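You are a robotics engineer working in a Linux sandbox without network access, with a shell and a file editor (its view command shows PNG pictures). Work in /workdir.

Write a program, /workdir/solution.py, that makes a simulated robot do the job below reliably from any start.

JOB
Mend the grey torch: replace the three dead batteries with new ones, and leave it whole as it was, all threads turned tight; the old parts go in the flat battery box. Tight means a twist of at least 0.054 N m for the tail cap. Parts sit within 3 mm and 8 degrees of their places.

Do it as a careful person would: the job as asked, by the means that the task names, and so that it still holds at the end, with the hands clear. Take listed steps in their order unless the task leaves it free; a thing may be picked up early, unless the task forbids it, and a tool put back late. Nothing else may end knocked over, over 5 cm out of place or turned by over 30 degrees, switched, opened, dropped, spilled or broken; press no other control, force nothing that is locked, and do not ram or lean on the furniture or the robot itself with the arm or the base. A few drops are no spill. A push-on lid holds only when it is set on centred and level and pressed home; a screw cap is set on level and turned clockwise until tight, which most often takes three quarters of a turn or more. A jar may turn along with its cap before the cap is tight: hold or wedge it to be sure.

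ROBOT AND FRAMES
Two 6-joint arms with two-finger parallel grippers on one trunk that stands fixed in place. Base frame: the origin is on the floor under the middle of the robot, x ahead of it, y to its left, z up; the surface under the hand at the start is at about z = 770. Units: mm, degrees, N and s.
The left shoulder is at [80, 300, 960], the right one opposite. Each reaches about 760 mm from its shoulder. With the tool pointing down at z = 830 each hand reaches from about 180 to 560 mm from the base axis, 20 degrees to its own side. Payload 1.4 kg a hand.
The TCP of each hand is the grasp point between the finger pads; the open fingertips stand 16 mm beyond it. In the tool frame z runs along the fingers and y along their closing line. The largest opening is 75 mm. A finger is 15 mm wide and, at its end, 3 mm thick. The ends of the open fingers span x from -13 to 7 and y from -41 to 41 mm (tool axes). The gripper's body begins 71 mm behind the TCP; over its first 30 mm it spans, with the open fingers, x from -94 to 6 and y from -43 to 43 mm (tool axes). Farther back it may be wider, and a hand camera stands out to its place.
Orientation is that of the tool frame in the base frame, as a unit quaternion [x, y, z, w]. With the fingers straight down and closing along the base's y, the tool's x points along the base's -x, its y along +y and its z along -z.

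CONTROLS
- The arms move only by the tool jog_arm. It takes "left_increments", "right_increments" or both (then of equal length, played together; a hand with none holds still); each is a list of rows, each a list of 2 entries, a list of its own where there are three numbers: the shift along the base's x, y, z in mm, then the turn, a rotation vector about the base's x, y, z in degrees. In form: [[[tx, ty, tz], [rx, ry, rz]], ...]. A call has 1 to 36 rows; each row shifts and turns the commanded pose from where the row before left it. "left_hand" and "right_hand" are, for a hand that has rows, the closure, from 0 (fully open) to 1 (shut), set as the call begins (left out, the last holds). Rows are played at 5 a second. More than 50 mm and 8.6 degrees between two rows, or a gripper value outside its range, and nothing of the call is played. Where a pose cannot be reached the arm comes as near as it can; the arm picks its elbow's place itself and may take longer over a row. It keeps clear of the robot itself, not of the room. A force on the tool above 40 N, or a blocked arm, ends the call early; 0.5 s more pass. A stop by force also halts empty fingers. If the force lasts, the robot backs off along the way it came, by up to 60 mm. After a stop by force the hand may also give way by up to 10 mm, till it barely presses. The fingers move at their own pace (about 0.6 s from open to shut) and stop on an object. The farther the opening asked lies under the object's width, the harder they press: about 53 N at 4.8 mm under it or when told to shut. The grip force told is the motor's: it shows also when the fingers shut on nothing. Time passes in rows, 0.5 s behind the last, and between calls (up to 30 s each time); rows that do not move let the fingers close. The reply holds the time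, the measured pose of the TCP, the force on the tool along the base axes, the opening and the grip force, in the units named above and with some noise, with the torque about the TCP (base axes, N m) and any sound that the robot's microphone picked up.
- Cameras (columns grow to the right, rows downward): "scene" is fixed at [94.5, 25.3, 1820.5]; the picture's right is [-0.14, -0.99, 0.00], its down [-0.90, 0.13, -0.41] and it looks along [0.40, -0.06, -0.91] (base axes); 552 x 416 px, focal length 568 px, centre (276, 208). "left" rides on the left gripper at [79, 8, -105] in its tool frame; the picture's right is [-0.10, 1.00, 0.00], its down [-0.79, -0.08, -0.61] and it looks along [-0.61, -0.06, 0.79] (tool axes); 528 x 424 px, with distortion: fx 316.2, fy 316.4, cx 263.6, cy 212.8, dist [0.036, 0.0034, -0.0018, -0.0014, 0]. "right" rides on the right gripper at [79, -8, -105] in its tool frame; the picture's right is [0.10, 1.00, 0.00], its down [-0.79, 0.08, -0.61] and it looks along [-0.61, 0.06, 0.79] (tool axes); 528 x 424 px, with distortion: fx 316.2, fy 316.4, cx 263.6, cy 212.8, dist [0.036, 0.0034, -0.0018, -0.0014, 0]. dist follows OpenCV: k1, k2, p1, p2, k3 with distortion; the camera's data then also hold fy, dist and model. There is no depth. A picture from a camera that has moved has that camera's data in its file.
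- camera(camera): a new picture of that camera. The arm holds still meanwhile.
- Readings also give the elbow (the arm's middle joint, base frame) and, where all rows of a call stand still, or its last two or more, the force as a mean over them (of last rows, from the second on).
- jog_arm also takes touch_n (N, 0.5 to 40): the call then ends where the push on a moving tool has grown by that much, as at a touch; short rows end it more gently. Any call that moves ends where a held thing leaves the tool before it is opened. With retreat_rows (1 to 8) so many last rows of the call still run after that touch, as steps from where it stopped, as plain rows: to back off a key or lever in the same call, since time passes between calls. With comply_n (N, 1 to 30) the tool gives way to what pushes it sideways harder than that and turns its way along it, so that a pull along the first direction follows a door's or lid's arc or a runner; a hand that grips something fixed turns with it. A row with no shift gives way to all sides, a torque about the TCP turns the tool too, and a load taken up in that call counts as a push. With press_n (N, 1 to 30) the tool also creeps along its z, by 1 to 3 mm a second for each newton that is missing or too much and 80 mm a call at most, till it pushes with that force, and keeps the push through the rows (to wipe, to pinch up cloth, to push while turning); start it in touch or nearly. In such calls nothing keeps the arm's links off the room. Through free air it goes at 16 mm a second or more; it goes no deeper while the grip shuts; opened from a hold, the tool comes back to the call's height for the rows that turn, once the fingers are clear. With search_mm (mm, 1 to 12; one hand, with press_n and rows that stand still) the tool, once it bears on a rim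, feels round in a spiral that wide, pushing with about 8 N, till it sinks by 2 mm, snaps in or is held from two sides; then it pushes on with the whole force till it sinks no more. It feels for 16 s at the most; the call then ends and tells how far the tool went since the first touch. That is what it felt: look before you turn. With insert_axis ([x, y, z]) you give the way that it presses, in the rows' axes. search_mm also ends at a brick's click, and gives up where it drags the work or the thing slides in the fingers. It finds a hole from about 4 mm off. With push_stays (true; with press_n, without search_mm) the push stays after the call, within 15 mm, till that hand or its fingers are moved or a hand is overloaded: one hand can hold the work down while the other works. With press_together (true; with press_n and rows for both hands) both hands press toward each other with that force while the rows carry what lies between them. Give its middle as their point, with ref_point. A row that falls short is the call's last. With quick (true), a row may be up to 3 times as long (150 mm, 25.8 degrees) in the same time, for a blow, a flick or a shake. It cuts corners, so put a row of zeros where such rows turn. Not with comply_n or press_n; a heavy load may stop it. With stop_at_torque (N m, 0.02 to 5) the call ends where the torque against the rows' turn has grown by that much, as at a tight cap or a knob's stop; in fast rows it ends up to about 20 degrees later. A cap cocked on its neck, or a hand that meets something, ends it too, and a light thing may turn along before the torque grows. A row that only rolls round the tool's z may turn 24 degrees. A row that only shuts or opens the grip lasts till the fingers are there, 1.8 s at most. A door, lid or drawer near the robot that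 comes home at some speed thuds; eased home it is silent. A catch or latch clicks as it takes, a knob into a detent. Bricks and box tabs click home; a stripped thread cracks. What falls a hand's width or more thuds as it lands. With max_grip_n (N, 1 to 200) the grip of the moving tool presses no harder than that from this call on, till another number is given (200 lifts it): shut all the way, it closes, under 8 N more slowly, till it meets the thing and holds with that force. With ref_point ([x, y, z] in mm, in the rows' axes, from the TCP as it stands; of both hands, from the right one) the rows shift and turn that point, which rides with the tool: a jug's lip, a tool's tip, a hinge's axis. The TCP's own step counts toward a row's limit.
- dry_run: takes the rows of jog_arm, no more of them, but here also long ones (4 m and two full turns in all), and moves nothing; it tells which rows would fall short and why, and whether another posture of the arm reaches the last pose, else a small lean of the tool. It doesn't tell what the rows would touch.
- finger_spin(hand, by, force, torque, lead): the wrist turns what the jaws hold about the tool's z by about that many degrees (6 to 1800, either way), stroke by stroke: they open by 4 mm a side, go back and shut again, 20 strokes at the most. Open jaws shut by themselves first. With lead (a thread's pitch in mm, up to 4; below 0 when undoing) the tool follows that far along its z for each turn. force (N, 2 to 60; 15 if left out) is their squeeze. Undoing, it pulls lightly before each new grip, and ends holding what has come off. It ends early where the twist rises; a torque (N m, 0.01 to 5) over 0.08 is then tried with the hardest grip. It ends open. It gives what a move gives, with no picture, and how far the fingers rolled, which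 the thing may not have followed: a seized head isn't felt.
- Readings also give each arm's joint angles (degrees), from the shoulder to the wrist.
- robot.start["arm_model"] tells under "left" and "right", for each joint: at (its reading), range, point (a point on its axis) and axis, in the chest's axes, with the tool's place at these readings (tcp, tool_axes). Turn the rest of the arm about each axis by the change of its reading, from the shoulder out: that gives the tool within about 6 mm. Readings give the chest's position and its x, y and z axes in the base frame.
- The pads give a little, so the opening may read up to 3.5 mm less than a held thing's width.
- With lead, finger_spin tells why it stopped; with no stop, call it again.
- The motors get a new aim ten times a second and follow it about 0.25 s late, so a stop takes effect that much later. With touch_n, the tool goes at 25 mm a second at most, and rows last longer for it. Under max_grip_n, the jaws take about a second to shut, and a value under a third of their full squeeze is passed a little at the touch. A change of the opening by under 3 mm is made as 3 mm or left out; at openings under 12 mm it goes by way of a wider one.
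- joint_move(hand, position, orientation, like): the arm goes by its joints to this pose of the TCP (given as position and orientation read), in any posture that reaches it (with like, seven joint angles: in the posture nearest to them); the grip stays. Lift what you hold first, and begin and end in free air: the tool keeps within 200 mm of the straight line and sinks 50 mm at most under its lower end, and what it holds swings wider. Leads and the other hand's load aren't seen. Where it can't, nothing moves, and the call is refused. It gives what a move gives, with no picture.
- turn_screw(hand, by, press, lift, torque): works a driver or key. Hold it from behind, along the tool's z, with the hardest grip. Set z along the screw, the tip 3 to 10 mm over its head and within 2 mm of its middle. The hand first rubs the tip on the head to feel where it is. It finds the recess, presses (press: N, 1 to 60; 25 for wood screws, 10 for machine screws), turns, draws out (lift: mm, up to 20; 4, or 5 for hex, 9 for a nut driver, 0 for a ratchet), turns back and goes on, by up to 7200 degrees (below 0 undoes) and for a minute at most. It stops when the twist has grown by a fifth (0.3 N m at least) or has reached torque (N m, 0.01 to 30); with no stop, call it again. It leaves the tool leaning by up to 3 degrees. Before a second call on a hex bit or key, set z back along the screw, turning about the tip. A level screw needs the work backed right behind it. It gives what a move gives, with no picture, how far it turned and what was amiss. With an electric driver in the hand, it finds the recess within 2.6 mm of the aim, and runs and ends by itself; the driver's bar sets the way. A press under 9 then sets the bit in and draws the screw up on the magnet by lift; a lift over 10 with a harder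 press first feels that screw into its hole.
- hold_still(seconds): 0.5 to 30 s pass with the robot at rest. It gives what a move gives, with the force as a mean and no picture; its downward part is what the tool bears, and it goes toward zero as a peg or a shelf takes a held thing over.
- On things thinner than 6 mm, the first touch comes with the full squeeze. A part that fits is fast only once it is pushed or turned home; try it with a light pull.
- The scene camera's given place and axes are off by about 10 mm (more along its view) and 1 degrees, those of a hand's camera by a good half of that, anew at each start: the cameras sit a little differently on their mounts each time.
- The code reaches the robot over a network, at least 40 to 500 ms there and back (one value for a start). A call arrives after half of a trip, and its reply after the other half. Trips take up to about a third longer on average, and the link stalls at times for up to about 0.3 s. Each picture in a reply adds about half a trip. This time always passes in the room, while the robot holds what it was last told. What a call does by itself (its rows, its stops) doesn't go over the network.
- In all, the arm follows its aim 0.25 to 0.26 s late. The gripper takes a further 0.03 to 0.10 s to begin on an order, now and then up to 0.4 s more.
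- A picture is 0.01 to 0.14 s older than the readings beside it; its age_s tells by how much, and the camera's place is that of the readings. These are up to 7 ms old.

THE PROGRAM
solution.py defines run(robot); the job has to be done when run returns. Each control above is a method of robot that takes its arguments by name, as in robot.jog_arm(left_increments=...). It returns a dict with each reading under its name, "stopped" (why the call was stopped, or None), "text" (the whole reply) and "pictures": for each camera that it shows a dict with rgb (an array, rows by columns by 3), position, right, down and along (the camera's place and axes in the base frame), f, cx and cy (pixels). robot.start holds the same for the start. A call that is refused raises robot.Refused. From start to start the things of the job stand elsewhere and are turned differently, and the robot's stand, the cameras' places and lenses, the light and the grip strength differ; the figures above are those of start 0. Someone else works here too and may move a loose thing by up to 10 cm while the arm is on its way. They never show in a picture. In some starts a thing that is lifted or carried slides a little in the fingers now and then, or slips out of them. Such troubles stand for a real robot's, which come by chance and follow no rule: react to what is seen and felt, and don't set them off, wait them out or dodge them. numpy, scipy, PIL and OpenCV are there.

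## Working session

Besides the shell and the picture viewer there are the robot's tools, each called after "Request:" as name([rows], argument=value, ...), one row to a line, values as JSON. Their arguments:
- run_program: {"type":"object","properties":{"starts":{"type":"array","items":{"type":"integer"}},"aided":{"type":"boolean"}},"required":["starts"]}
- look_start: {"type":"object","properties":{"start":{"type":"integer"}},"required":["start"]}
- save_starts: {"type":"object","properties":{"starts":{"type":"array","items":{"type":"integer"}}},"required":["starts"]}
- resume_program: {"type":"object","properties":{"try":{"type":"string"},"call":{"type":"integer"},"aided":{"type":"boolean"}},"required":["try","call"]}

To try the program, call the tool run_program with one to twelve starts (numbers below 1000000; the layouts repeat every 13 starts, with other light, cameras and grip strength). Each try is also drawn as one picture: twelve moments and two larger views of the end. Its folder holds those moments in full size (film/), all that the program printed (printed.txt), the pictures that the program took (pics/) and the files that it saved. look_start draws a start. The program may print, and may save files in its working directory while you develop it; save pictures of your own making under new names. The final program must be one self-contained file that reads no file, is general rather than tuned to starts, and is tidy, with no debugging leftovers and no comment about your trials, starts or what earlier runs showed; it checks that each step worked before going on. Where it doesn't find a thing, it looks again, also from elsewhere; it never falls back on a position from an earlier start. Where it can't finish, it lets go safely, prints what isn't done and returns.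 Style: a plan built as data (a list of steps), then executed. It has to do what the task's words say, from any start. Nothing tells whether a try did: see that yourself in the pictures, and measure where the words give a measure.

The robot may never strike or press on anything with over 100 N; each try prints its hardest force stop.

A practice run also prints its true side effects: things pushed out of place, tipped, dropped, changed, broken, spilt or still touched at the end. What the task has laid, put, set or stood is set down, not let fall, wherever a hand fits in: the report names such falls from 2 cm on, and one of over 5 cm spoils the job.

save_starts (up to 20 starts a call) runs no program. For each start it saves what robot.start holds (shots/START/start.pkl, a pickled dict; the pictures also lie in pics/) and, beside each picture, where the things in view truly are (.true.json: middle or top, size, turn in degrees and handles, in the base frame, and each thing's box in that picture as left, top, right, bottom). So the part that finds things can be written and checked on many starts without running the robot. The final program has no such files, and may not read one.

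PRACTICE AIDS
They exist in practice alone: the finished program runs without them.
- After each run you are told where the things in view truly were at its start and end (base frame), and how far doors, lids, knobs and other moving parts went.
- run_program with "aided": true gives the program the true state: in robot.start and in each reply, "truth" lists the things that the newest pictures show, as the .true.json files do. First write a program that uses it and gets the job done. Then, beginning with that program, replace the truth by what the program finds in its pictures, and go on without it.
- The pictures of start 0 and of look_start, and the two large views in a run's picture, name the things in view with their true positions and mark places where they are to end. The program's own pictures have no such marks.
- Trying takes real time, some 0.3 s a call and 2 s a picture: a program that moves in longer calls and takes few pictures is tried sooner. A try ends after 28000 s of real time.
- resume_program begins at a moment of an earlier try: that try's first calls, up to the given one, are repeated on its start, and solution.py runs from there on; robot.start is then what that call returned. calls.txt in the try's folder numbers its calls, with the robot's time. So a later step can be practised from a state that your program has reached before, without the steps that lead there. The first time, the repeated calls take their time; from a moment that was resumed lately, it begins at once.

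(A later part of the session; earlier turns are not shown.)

```bash
cd /workdir && wc -l src/*.py
```

```text
   135 src/10_geometry.py
   296 src/20_arm.py
    89 src/30_view.py
   169 src/40_calibrate.py
   309 src/45_shapes.py
   166 src/50_room.py
   121 src/55_things.py
    81 src/60_robot.py
   138 src/62_motion.py
   333 src/64_handling.py
   559 src/70_job.py
    59 src/80_plan.py
  2455 total
```

```bash
cd /workdir && cat src/70_job.py | head -420
```

```text
# ---------------------------------------------------------------- the steps of the job

STROKE = 160                               # degrees by which one grip turns the cap
ON_CAP = back(BY_CAP.grip(0), MOUTH)       # the torch's pose in the hand that turns its cap
WORK_SIDE = heading(0, 22)                 # where the slot in work faces, in the right tool
TIGHT = 0.14                               # N m of twist, well over the 0.054 that are asked
TIPPING = -44                              # degrees by which the torch is tilted to empty it
# By how much the carrier stands out of the torch when it can be gripped, and when it is clear.
HALF_OUT, CLEAR = 32, 59
# How a part is fitted by feel: one edge dips in first and finds the wall, and then the part is
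# set straight under a light push. Each stage gives the push toward the wall and inward, how far
# behind the leading edge it bears, the slide and the tilt.
ENTERING = [(0, 4, 8, 0, 18), (3, 5, 8, 2, 18), (4, 6, 8, 1, 18), (3, 7, 8, 0, 13),
            (2, 7, 8, 0, 8), (2, 7, 12, 0, 4), (1, 7, 12, 0, 0), (0, 7, 12, 0, -4)]
CAPPING = [(0, 5, 0, 0, 16), (0, 11, 0, 0, 16), (3, 5, 0, 2, 16), (5, 5, 0, 2, 16),
           (6, 6, 0, 2, 16), (3, 6, 0, 0, 10), (3, 6, 0, 0, 5), (2, 6, 0, 0, 0), (0, 6, 0, 0, 0)]
SEATING = [(0, 4, 0, 0, 20), (3, 5, 0, 2, 20), (5, 5, 0, 2, 20), (7, 5, 0, 2, 20),
           (4, 7, 0, 0, 13), (3, 8, 5, 0, 7), (1, 13, 18, 0, 4), (0, 17, 20, 0, 2)]
# Where the dead cells go in the box, clear of the heap in its middle: x, y and bearing.
BERTHS = [(-30, -6, -73), (17.5, 23.5, -3), (32.5, -6, -85)]


def standing_out(torch, distance):
    """The pose of a carrier that stands out of the torch's mouth."""
    return back(torch, CARRIER_END - MOUTH - distance)


def dipped(site, place, dip):
    """A pose near a site, with its x axis tilted inward."""
    return site @ pose(place, turn(dip * EY))


def off_slot(carrier, tool):
    """A cost for coming at the carrier other than straight at a slot."""
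    return (wrap(azimuth(-(inv(carrier) @ tool)[:, :3, 2]), 120) / 10) ** 2


class Job(Body):
    """The right hand holds the work, and the left one works on it."""

    def __init__(self, robot):
        super().__init__(robot)
        left, right = self.arms
        self.torch = Thing("torch", TORCH_SHAPE, olive, right, BY_BARREL)
        self.cap = Thing("tail cap", CAP_SHAPE, olive, left, BY_CAP)
        self.paints = ["red"] * 3              # of the cells in the carrier's slots
        self.carrier = Thing("carrier", carrier_shape(self.paints), bright_red, left, BY_WAIST)
        self.dead = [Thing("dead cell", DEAD_SHAPE, bright_red, right, grasp)
                     for grasp in (BY_NEAR_END, BY_NEAR_END, BY_FAR_END)]
        self.fresh = [Thing("new cell", RACKED_SHAPE, white, left, BY_MIDDLE) for _ in SLOTS]
        self.seats = [twirl(slot) @ pose(SEAT * EX) for slot in SLOTS]
        self.left_off = None                   # the slot last filled, and the left hand's pose then
        self.torch_place = None                # where it stood,
        self.torch_grip = BY_TAIL.grip(0.5)    # and how it was lifted

    def take_stock(self):
        self.map_room()
        views = self.scan(self.right, [420, -60]) + self.scan(self.left, [380, 220])
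        self.spot_cells(views[3:])
        if not self.spot(self.torch, views):
            self.find(self.torch)
        self.things, self.torch_place = [self.torch, *self.fresh], self.torch.at

    def spot_cells(self, views):
        """Note which holes of the stand hold the new cells that have not been taken yet."""
        if not self.room.find_stand(views):
            raise Trouble("the stand with the new cells is not in sight")
        fits = [fit_shape(FILLED_HOLE, pose(hole), [3, 3, 1.5, 0, 0, 0], views)
                for hole in carry(self.room.stand, grid([-45, 0, 45], [-18, 18], [6]))]
        print("  cells", [(w[:3, 3].round(), round(float(s), 2)) for w, s in fits])  #D
        racked = [cell for cell in self.fresh if cell.shape is RACKED_SHAPE]
        fits = sorted(fits, key=lambda fit: -fit[1])[:len(racked)]
        places = sorted((where for where, strength in fits if strength > FOUND), key=lambda a: a[1, 3])
        for cell in racked[::-1]:
            if places:
                cell.place = places.pop()
            elif cell.holder is None and cell.grasp is not None:
                cell.shape = FRESH_SHAPE
            else:
                raise Trouble("a new cell is not in the stand")

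    def find(self, thing):
        if thing.shape is RACKED_SHAPE:
            self.spot_cells(self.scan(self.left, self.room.stand[:3, 3]))
        if thing.shape is not RACKED_SHAPE:
            super().find(thing)

    def take_torch(self):
        torch = self.torch
        if torch.holder is None and torch.at[2, 2] > 0.7:
            self.pick(self.left, torch, BY_TAIL)
            self.torch_place, self.torch_grip = torch.place, torch.grip
        self.hold(self.right, torch, BY_BARREL)

    def present_tail(self):
        """Hold the torch so that the left hand can turn about its axis. Returns that hand's
        pose as a function of its turn."""
        turns = grid([0, -0.5, -0.25, 0.25, 0.5]) * STROKE
        swivel, _ = self.meet(self.torch, lambda where, swivel, _: aim(where, ON_CAP, swivel + turns),
                              "turn the cap", slope=(30, 70))
        return lambda turned=0: aim(self.torch.at, ON_CAP, swivel + turned)

    def strokes(self, way):
        """Take grip after grip on the cap, and yield the path of a stroke for each.
        way is 1 to undo it and -1 to do it up."""
        self.take_torch()
        left, hand_pose = self.left, self.present_tail()
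        turns = way * np.linspace(-STROKE / 2, STROKE / 2, 25)
        left.jaws(BY_CAP.opening)
        self.close_in(left, self.torch, lambda: hand_pose(turns[0]), 0.8, (55, 20))
        for _ in range(14):
            self.grip(left, self.cap, BY_CAP)
            yield left.solve(hand_pose(turns[1:]))
            left.jaws(BY_CAP.opening)
            left.follow(left.solve(hand_pose(turns[-2::-1])), 2)
            self.measure(self.torch, left.look())
            left.settle(hand_pose(turns[0]), 1)
        raise Trouble("the tail cap turns without end")

    def comes_free(self, forces):
        """Pull the left hand straight back from the work, harder and harder, till it gives."""
        def distance():
            return carry(inv(left.at), work.at[:3, 3])[2]

        left, work, commands = self.left, self.right.load, [arm.command for arm in self.arms]
        before = distance()
        for force in forces:
            self.press(-force * left.at[:3, 2], carry(left.at, TIP * EZ))
            print("  pull", TAP.n, force, round(distance() - before, 1), left.width)  #D
            if distance() - before > 7 + force / 2:
                self.relax()
                left.back_off(25)
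                return True
        left.play(commands[:1], 2, commands[1:])
        return False

    def unscrew_cap(self):
        left = self.left
        for path in self.strokes(1):
            left.follow(path, 2)
            if self.comes_free((5, 9)):
                break
        self.torch.shape, self.torch.spills = BODY_SHAPE, True
        self.cap.place = left.at @ BY_CAP.grip(0)
        self.cap.pass_to(left)
        self.things.append(self.cap)
        left.back_off(30)

    def park_cap(self):
        self.put_down(self.left, lambda where: -where[:, 1, 3] / 200)

    def take_out_carrier(self):
        """Let the carrier slide half out, against the left hand's shut fingers, and take it."""
        def waist(where, swivel, out):
            return aim(standing_out(where, out), BY_WAIST.grip(0), swivel)

        left, torch, carrier = self.left, self.torch, self.carrier
        self.put_down(left)
        self.hold(self.right, torch, BY_BARREL)
        swivel, _ = self.meet(
            torch, lambda where, swivel, _: [waist(where, swivel, out) for out in (CLEAR, HALF_OUT)],
            "take out the carrier", slope=(3, 6), tilts=(0, TIPPING))
        left.jaws(BY_WAIST.opening)
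        self.close_in(left, torch, lambda: waist(torch.at, swivel, CLEAR), 1)
        left.jaws(6)
        self.tilt_together(torch.at, TIPPING)
        left.jaws(BY_WAIST.opening)
        self.measure(torch, left.look())
        left.go(waist(torch.at, swivel, HALF_OUT), 1, pace=6)
        left.look()  #D
        self.grip(left, carrier, BY_WAIST)
        carrier.place = left.at @ BY_WAIST.grip(0)
        carrier.pass_to(left)
        self.things.append(carrier)
        left.go(waist(torch.at, swivel, CLEAR + 15), pace=4)
        torch.spills = False
        self.check_grip(left)

    # -- the cells

    def present_slot(self, paint):
        """Hold the carrier by its ends, with a slot that has such a cell to the work side."""
        def askew(grip):
            return np.array([angle((grip @ self.seats[slot])[..., :3, 0], WORK_SIDE)
                             for slot in slots])

        def cost(where, tool):
            return (askew(inv(tool) @ where).min(0) / 15) ** 2

        slots = [slot for slot, each in enumerate(self.paints) if each == paint]
        for _ in range(4):
            if self.carrier.holder is None:
                self.hold(self.left, self.carrier, BY_WAIST)
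            self.hold(self.right, self.carrier, BY_ENDS, cost)
            self.check_grip(self.right)
            print("  askew", askew(self.carrier.grip))  #D
            if askew(self.carrier.grip).min() < (21 if paint else 30):
                return slots[askew(self.carrier.grip).argmin()]
            self.hold(self.left, self.carrier, FOR_TURNING, off_slot)
        raise Trouble("the carrier does not turn the right way")

    def note_slot(self, slot, paint):
        self.paints[slot] = paint
        self.carrier.shape = carrier_shape(self.paints)

    def slot_down(self, slot):
        """A cost for holding the carrier so that a loose cell would roll out of a slot."""
        def cost(where, _):
            up, aside, _ = (where @ self.seats[slot])[:, 2, :3].T
            return 10 * np.maximum(0.2 + 0.55 * np.abs(aside) - up, 0)

        return cost

    def push(self, force):
        """Press the left fingertips straight ahead, against the work."""
        self.press(force * self.left.at[:3, 2], carry(self.left.at, TIP * EZ))

    def pull_cell(self, cell):
        def poses(where, _, share):
            return [where @ seat @ inv(facing(FROM_SLOT.grip(share)))]

        left, carrier, slot = self.left, self.carrier, self.present_slot("red")
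        seat = self.seats[slot]
        choice = self.meet(carrier, poses, "pull a cell", self.slot_down(slot))
        left.jaws(FROM_SLOT.opening + 12)
        view = self.close_in(left, carrier, lambda: back(poses(carrier.at, *choice)[0], 9), 1, (45, 0))
        if plus_end(carrier.at @ seat, view) < 0:
            self.seats[slot] = seat @ END_OVER_END
        left.jaws(FROM_SLOT.opening)
        left.go(poses(carrier.at, *choice)[0], 1, pace=3)
        self.right.look()  #D
        self.push(4)
        self.grip(left, cell, FROM_SLOT)
        self.right.look()  #D
        grip = inv(left.at) @ carrier.at @ self.seats[slot]
        if not self.comes_free((7, 10, 13, 16, 20, 25)):
            raise Trouble("a dead cell sticks in the carrier")
        cell.place = left.at @ grip
        cell.pass_to(left)
        self.note_slot(slot, None)
        self.things.append(cell)
        self.check_grip(left)

    def fetch_cell(self, cell):
        if cell.shape is RACKED_SHAPE:
            self.pick(self.left, cell, BY_TOP)
            cell.shape = FRESH_SHAPE
        self.put_down(self.left)

    def lean_along(self, path, force, point):
        """Move the left hand while a point in its frame keeps pushing on the work."""
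        left = self.left
        left.play([command + left.strain(q, force, carry(left.forward(q), point))
                   for command, q in zip(left.leading(path), path)], 2)

    def touch_down(self, site, edge, across, dip):
        """Lower an edge of the left hand's load, a pose in its tool, onto a site, a pose on the
        right hand's load. Their z axes point outward, and their x axes to the wall."""
        for _ in range(4):
            for height, within in (4, 0.8), (-1, None):
                goal = dipped(self.right.load.at @ site, [across, 0, height], dip)
                self.left.go(goal @ inv(edge), within, pace=3)
            print("  down", TAP.n, self.place_in(site, edge).round(1))  #D
            if norm((self.place_in(site, edge)[:2] - [across, 0]) / [2.5, 1.5]) < 1:
                return

    def feel_in(self, site, edge, stages):
        """Work an edge into a site. It ends early where nothing holds against the push."""
        left, work, place = self.left, self.right.load, self.place_in(site, edge)
        for aside, inward, behind, slide, dip in stages:
            force, point = (work.at @ site)[:3, :3] @ [aside, 0, -inward], carry(edge, -behind * EX)
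            self.press(force, carry(left.at, point), 2)
            last, place = place, self.place_in(site, edge)
            if norm(place - last) > 14 or norm(place) > 26:
                print("  ran", TAP.n, aside, inward, place.round(1))  #D
                return self.relax()
            goal = dipped(work.at @ site, place + slide * EX, dip) @ inv(edge)
            self.lean_along(left.line([goal], 1.5), force, point)
            print("  feel", TAP.n, aside, inward, gap(inv(work.at @ site) @ left.at @ edge, np.eye(4)).round(1), norm(left.force).round(), norm(self.right.force).round())  #D
            if inward != 5 or aside == 7: self.right.look()  #D

    def place_in(self, site, edge):
        return (inv(self.right.load.at @ site) @ self.left.at @ edge)[:3, 3]

    def withdraw(self, site, edge):
        """Take the left hand's load straight out of a site."""
        self.relax()
        outward = (self.right.load.at @ site)[:3, 2]
        self.left.go(moved(self.left.at, (20 - self.place_in(site, edge)[2]) * outward), pace=5)

    def stands_proud(self, slot):
        """By how much each end of a new cell stands out of its seat; infinite if it is not seen."""
        view = self.right.look()
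        self.measure(self.carrier, view)
        seat = self.carrier.at @ self.seats[slot]
        view.hands, view.loads = [], [(carrier_shape([None] * 3), self.carrier.at)]
        where, _ = fit_shape(FRESH_SHAPE, seat @ pose([1, 0, SPRUNG]), [3, 0.5, 1.5, 0.5, 6, 0],
                             [view], seat)
        print("  proud", TAP.n, carry(inv(seat) @ where, [-20 * EZ, 20 * EZ]).ravel().round(1), round(_, 2), [t["now"] for t in TAP.things if "contact spring" in t["name"]])  #D
        side = azimuth(carry(inv(where), view.camera[:3, 3])) * 0.7
        if plus_end(where, view, side) < 0.08:
            return np.full(2, np.inf)
        return carry(inv(seat) @ where, [-20 * EZ, 20 * EZ])[:, 0]

    def seat_cell(self, cell):
        """Dip a cell's plus end into the slot, slide it up to the contact, and press the other
        end down the spring. The fingers let go only when the spring holds it."""
        def poses(where, *_):
            return [dipped(where @ site, place, dip) @ inv(facing(cell.grip) @ PLUS_FACE)
                    for place, dip in (([-5, 0, 15], 20), ([-5, 0, 3], 20), ([0, 0, 0], 0))]

        left, carrier, slot = self.left, self.carrier, self.present_slot(None)
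        site = back(self.seats[slot], -SPRUNG) @ PLUS_FACE
        self.hold(left, cell, BY_MIDDLE)
        self.check_grip(left)
        self.meet(carrier, poses, "put in a cell", self.slot_down(slot))
        self.close_in(left, carrier, lambda: poses(carrier.at)[0], 2, (35, 0))
        if plus_end(cell.at, self.measure_both(PLUS_FACE[:3, 3], site[:3, 3])) < -0.2:
            cell.grip = cell.sighted = cell.grip @ END_OVER_END
            self.put_down(left)
            raise Trouble("a new cell lay the other way round")
        for tool, within in zip(poses(carrier.at), (1.2, 0.8)):
            left.go(tool, within, pace=3)
        self.right.look(), left.look()  #D
        edge = facing(cell.grip) @ PLUS_FACE
        self.feel_in(site, edge, SEATING)
        self.relax()
        if self.stands_proud(slot).max() > 5:
            self.withdraw(site, edge)
            if self.place_in(site, edge)[2] < 13:
                self.comes_free((7, 12, 17))
            raise Trouble("a new cell does not go into its slot")
        cell.pass_to(None)
        self.things.remove(cell)
        self.note_slot(slot, "white")
        self.left_off = slot, inv(self.right.at) @ left.at
        left.jaws(FROM_SLOT.opening)
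        left.back_off(14)

    def put_in_cell(self, cell):
        """Seat a new cell, and press it home with the shut fingers where they let go of it."""
        if cell in self.things:
            self.seat_cell(cell)
        left, (slot, tool), along = self.left, self.left_off, 0
        left.jaws(4)
        for force in 17, 20, 24:
            goal = moved(self.right.at @ tool, along * (self.carrier.at @ self.seats[slot])[:3, 2])
            left.go(back(goal, 12), 0.8, pace=4)
            left.look()  #D
            for share in 0.2, 0.5, 1:
                if carry(inv(self.right.at @ tool), left.at[:3, 3])[2] < 6:
                    self.push(share * force)
                    print("  push", TAP.n, share * force, carry(inv(self.right.at @ tool), left.at[:3, 3]).round(1))  #D
            self.right.look()  #D
            self.relax()
            left.back_off(16)
            minus, plus = self.stands_proud(slot)
            if max(minus, plus) < 1.5:
                return
            along = 14 if plus > minus else -5
        if np.isfinite(plus):
            raise Trouble("a new cell stands out of its slot")
        self.note_slot(slot, None)
        self.things.append(cell)
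        raise Lost(cell)

    # -- putting the torch together

    def insert_carrier(self):
        """Work the carrier's front end into the torch, and let it slide down from there. It is
        tilted toward one finger, as it would swivel between them the other way."""
        def sideways(share):
            return facing(carrier.grip) @ twirl(np.where(share < 0.5, -90, 90))

        def mouth(where, swivel, share):
            return aim(back(where, -MOUTH), carrier.grip, swivel) @ sideways(share)

        def poses(where, swivel, share):
            return [dipped(mouth(where, swivel, share), place, dip) @ inv(sideways(share) @ FRONT_RIM)
                    for place, dip in (([8, 0, 12], 18), ([8, 0, -2], 18), ([12, 0, -25], 0))]

        left, torch, carrier = self.left, self.torch, self.carrier
        self.hold(left, carrier, BY_WAIST, off_slot)
        self.hold(self.right, torch, BY_BARREL)
        self.check_grip(left)
        swivel, share = self.meet(torch, poses, "put in the carrier", slope=(42, 65))
        self.close_in(left, torch, lambda: poses(torch.at, swivel, share)[0], 2, (40, 0))
        self.measure_both(-CARRIER_END * EZ, MOUTH * EZ)
        site, edge = inv(torch.at) @ mouth(torch.at, swivel, share), sideways(share) @ FRONT_RIM
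        self.touch_down(site, edge, 8, 18)
        for stages in ENTERING, ENTERING[3:]:
            self.feel_in(site, edge, stages)
            self.relax()
            place = self.place_in(site, edge)
            print("  sunk", TAP.n, place.round(1)), self.right.look(), TAP.rel("battery carrier")  #D
            astray = norm(place[:2] - [12, 0]) > 7
            if astray or place[2] < -14:
                break
        if astray or place[2] > -14:
            self.withdraw(site, edge)
            self.put_down(left)
            raise Trouble("the carrier does not go into the torch")
        carrier.pass_to(None)
        self.things.remove(carrier)
        torch.spills = True
        left.jaws(BY_WAIST.opening)
        left.back_off(45)

    def put_carrier_back(self):
        """Insert the carrier, and see that its tail end shows in the torch's mouth."""
        def contact(arm):
            view = arm.look()
            self.measure(torch, view, needed=False)
            print("  contact", TAP.n, wide_contact(back(torch.at, -MOUTH - 3), view)), TAP.rel("battery carrier")  #D
            return wide_contact(back(torch.at, -MOUTH - 3), view)

        def poses(where, swivel, _):
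            return [back(aim(where, ON_CAP, swivel), 30)]

        torch = self.torch
```

```bash
cd /workdir && sed -n 420,560p src/70_job.py && cat src/80_plan.py
```

```text
        torch = self.torch
        if self.carrier in self.things:
            self.insert_carrier()
        self.hold(self.right, torch, BY_BARREL)
        if contact(self.right) > 5:
            return
        choice = self.meet(torch, poses, "look into the torch", slope=(35, 65))
        self.travel(self.left, poses(torch.at, *choice)[0])
        if contact(self.left) < 3:
            torch.spills = False
            self.things.append(self.carrier)
            raise Lost(self.carrier)

    def start_thread(self):
        """Dip the cap's lip into the mouth, slide it up to the wall, level the cap and turn it,
        all under a push against the carrier's spring."""
        def mouth():
            return frame(carry(torch.at, MOUTH * EZ), torch.at[:3, 2], hand_pose(STROKE / 2)[:3, 0])

        left, torch, cap = self.left, self.torch, self.cap
        self.hold(self.right, torch, BY_BARREL)
        self.hold(left, cap, BY_CAP)
        hand_pose = self.present_tail()
        self.check_grip(left)
        lip = frame(cap.grip[:3, 3], cap.grip[:3, 2], EX) @ pose(SPIGOT)
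        self.close_in(left, torch, lambda: dipped(mouth(), [9, 0, 10], 16) @ inv(lip), 2, (30, 0))
        self.measure_both(SPIGOT * EZ, MOUTH * EZ)
        site = inv(torch.at) @ mouth()
        self.touch_down(site, lip, 9, 16)
        self.feel_in(site, lip, CAPPING)
        self.right.look(), TAP.rel("tail cap")  #D
        for _ in range(4):
            print("  lip", TAP.n, self.place_in(site, cap.grip @ pose(SPIGOT * EZ)).round(1))  #D
            if norm(self.place_in(site, cap.grip @ pose(SPIGOT * EZ))) > 10:
                self.withdraw(site, lip)
                raise Trouble("the tail cap has slid off the torch's mouth")
            turns = twirl(np.linspace(0, -STROKE / 4, 8)[1:])
            self.lean_along(left.solve(left.at @ cap.grip @ turns @ inv(cap.grip)),
                            -6 * torch.at[:3, 2], cap.grip[:3, 3])
        self.right.look(), TAP.rel("tail cap")  #D
        if self.comes_free((0, 5, 9)):
            raise Trouble("the thread of the tail cap does not catch")
        cap.pass_to(None)
        self.things.remove(cap)
        torch.shape, torch.spills = TORCH_SHAPE, False
        self.let_go(left)

    def turn_tight(self):
        """Do the cap up till both wrists feel its twist rise. Returns how far it has turned."""
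        left, right, twists = self.left, self.right, []
        for path in self.strokes(-1):
            for part in np.split(path, 8):
                left.follow(part, 2)
                twists.append((right.moment - left.moment) @ left.at[:3, 2] / 2)
                if twists[-1] > min(np.median(twists), 0.15) + TIGHT:
                    print("  twists", np.array(twists))  #D
                    self.let_go(left)
                    return len(twists) * STROKE / 8

    def screw_cap(self):
        just_set_on = self.cap in self.things
        if just_set_on:
            self.start_thread()
        if self.turn_tight() < STROKE and just_set_on:
            self.unscrew_cap()
            raise Trouble("the tail cap sat askew")

    def take_tail(self):
        """Have the left hand hold the torch in the way in which it lifted it."""
        def as_before(where, tool):
            return angle((inv(tool) @ where)[:, :3, 2], self.torch_grip[:3, 2]) / 4

        self.torch.taker, self.torch.usual = self.left, BY_TAIL
        self.hold(self.left, self.torch, BY_TAIL, as_before)
        self.check_grip(self.left)

    def stand_torch(self):
        self.take_tail()
        self.put_down(self.left, lambda where: norm(where[:, :2, 3] - self.torch_place[:2, 3]) / 3)

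    # -- clearing away

    def find_box(self):
        places = [] if self.room.box is None else [self.room.box[:2, 3]]
        for place in places + [(520, -150), (540, -330)]:
            if self.room.find_box(self.scan(self.right, place)):
                return
        raise Trouble("the flat battery box is not in sight")

    def box_cell(self, cell, berth):
        """Lay a dead cell in the box, as low down as the fingers fit in."""
        def lying(height, dip):
            return placed(*berth[:2], height, berth[2], dip)

        def tool(height, dip, swivel):
            grip = cell.grip if cell.grip[0, 2] > 0 else cell.grip @ END_OVER_END
            return self.room.box @ aim(lying(height, dip), grip, swivel)

        def lay_out(height, dip, swivel):
            goal = tool(height, dip, swivel)
            q = right.inverse(goal)
            balls = place_balls(inv(self.room.box) @ goal, finger_balls(10))
            to_heap, to_walls = room_in_box(balls)
            drop = height - HEAP[0][2, 3]
            return ((np.maximum(9 - to_heap, 0) / 4) ** 2 + (np.maximum(2 - to_walls, 0) / 1.5) ** 2
                    + (drop / 12) ** 2 + shortfall(drop - 0.37 * np.abs(dip), 1, 2)
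                    + shortfall(right.margin(q), 3, 14)), [{right: raised(goal, 50)}]

        right = self.right
        self.hold(right, cell, cell.usual)
        self.check_grip(right)
        choice = self.choose([(-32, 0), (-35, 35), (-50, 50)], lay_out, None, None,
                             "reach into the box")
        self.make_way(self.left, raised(tool(*choice), 50))
        self.travel(right, raised(tool(*choice), 50))
        for rise in 20 - choice[0], 12:
            view = right.look()
            self.measure(cell, view, needed=False)
            where, strength = fit_shape(BOX_SHAPE, self.room.box, [4, 4, 1, 0.3, 0.3, 2], [view])
            print("  box", TAP.n, gap(where, self.room.box).round(1), strength)  #D
            if strength < FOUND:
                self.find_box()
                raise Trouble("the flat battery box was not where it should be")
            self.room.box = where
            right.settle(raised(tool(*choice), (right.at - tool(*choice))[2, 3]), rise / 10)
            right.go(raised(tool(*choice), rise), 1.5, pace=4)
        right.go(tool(*choice), 2, pace=3)
        right.look()  #D
        cell.pass_to(None)
        self.things.remove(cell)
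        right.jaws(12.7)
        right.go(raised(right.at, 55), pace=5)
        right.look(), TAP.tr("dead battery", "flat battery box")  #D

    def clear_hands(self):
        for arm in self.arms:
            self.put_down(arm)
            self.travel(arm, arm.forward(HOME))
            arm.jaws(75)


# ---------------------------------------------------------------- the plan

def make_plan(job):
    """The steps: what each is called, what it does and, for those that must not be done
    twice, how to tell that it is done although it ended in trouble."""
    def loose(thing, wanted=True):
        return lambda: (thing in job.things) == wanted

    plan = [("calibrate the arms", job.calibrate, None),
            ("find the torch and the new cells", job.take_stock, None),
            ("take the torch", job.take_torch, None),
            ("unscrew the tail cap", job.unscrew_cap, loose(job.cap)),
            ("set the tail cap aside", job.park_cap, None),
            ("take out the carrier", job.take_out_carrier, loose(job.carrier))]
    for number, (dead, fresh) in enumerate(zip(job.dead, job.fresh), 1):
        plan += [(f"pull out dead cell {number}", partial(job.pull_cell, dead), loose(dead)),
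                 (f"lay dead cell {number} aside", partial(job.put_down, job.left), None),
                 (f"fetch new cell {number}", partial(job.fetch_cell, fresh), None),
                 (f"put in new cell {number}", partial(job.put_in_cell, fresh), None)]
    plan += [("put the carrier back", job.put_carrier_back, None),
             ("screw the tail cap tight", job.screw_cap, None),
             ("free the right hand", job.take_tail, None),
             ("find the flat battery box", job.find_box, None)]
    for number, (dead, berth) in enumerate(zip(job.dead, BERTHS), 1):
        plan += [(f"box dead cell {number}", partial(job.box_cell, dead, berth), loose(dead, False))]
    return plan + [("stand the torch up in its place", job.stand_torch, None),
                   ("take the hands clear", job.clear_hands, None)]


def carry_out(job, name, action, is_done):
    """Try a step again and again, and sort things out in between. Tells whether it worked."""
    trouble = None
    for _ in range(6):
        try:
            if trouble is not None:
                job.recover(trouble)
            if is_done is None or not is_done():
                action()
            mark(name)  #D
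            return True
        except Trouble as error:
            trouble = error
            print(f"{name}: {trouble}")
            print("  TROUBLE", TAP.n, [f.name for f in traceback.extract_tb(error.__traceback__)])  #D
    return False


def run(robot):
    job = Job(robot)
    plan = make_plan(job)
    while plan and carry_out(job, *plan[0]):
        plan.pop(0)
    if plan:
        job.missing.clear()
        carry_out(job, "let go", job.clear_hands, None)
        print("Not done:", "; ".join(name for name, _, _ in plan))
    else:
        print("The torch is mended, and its dead cells are in the flat battery box.")
```

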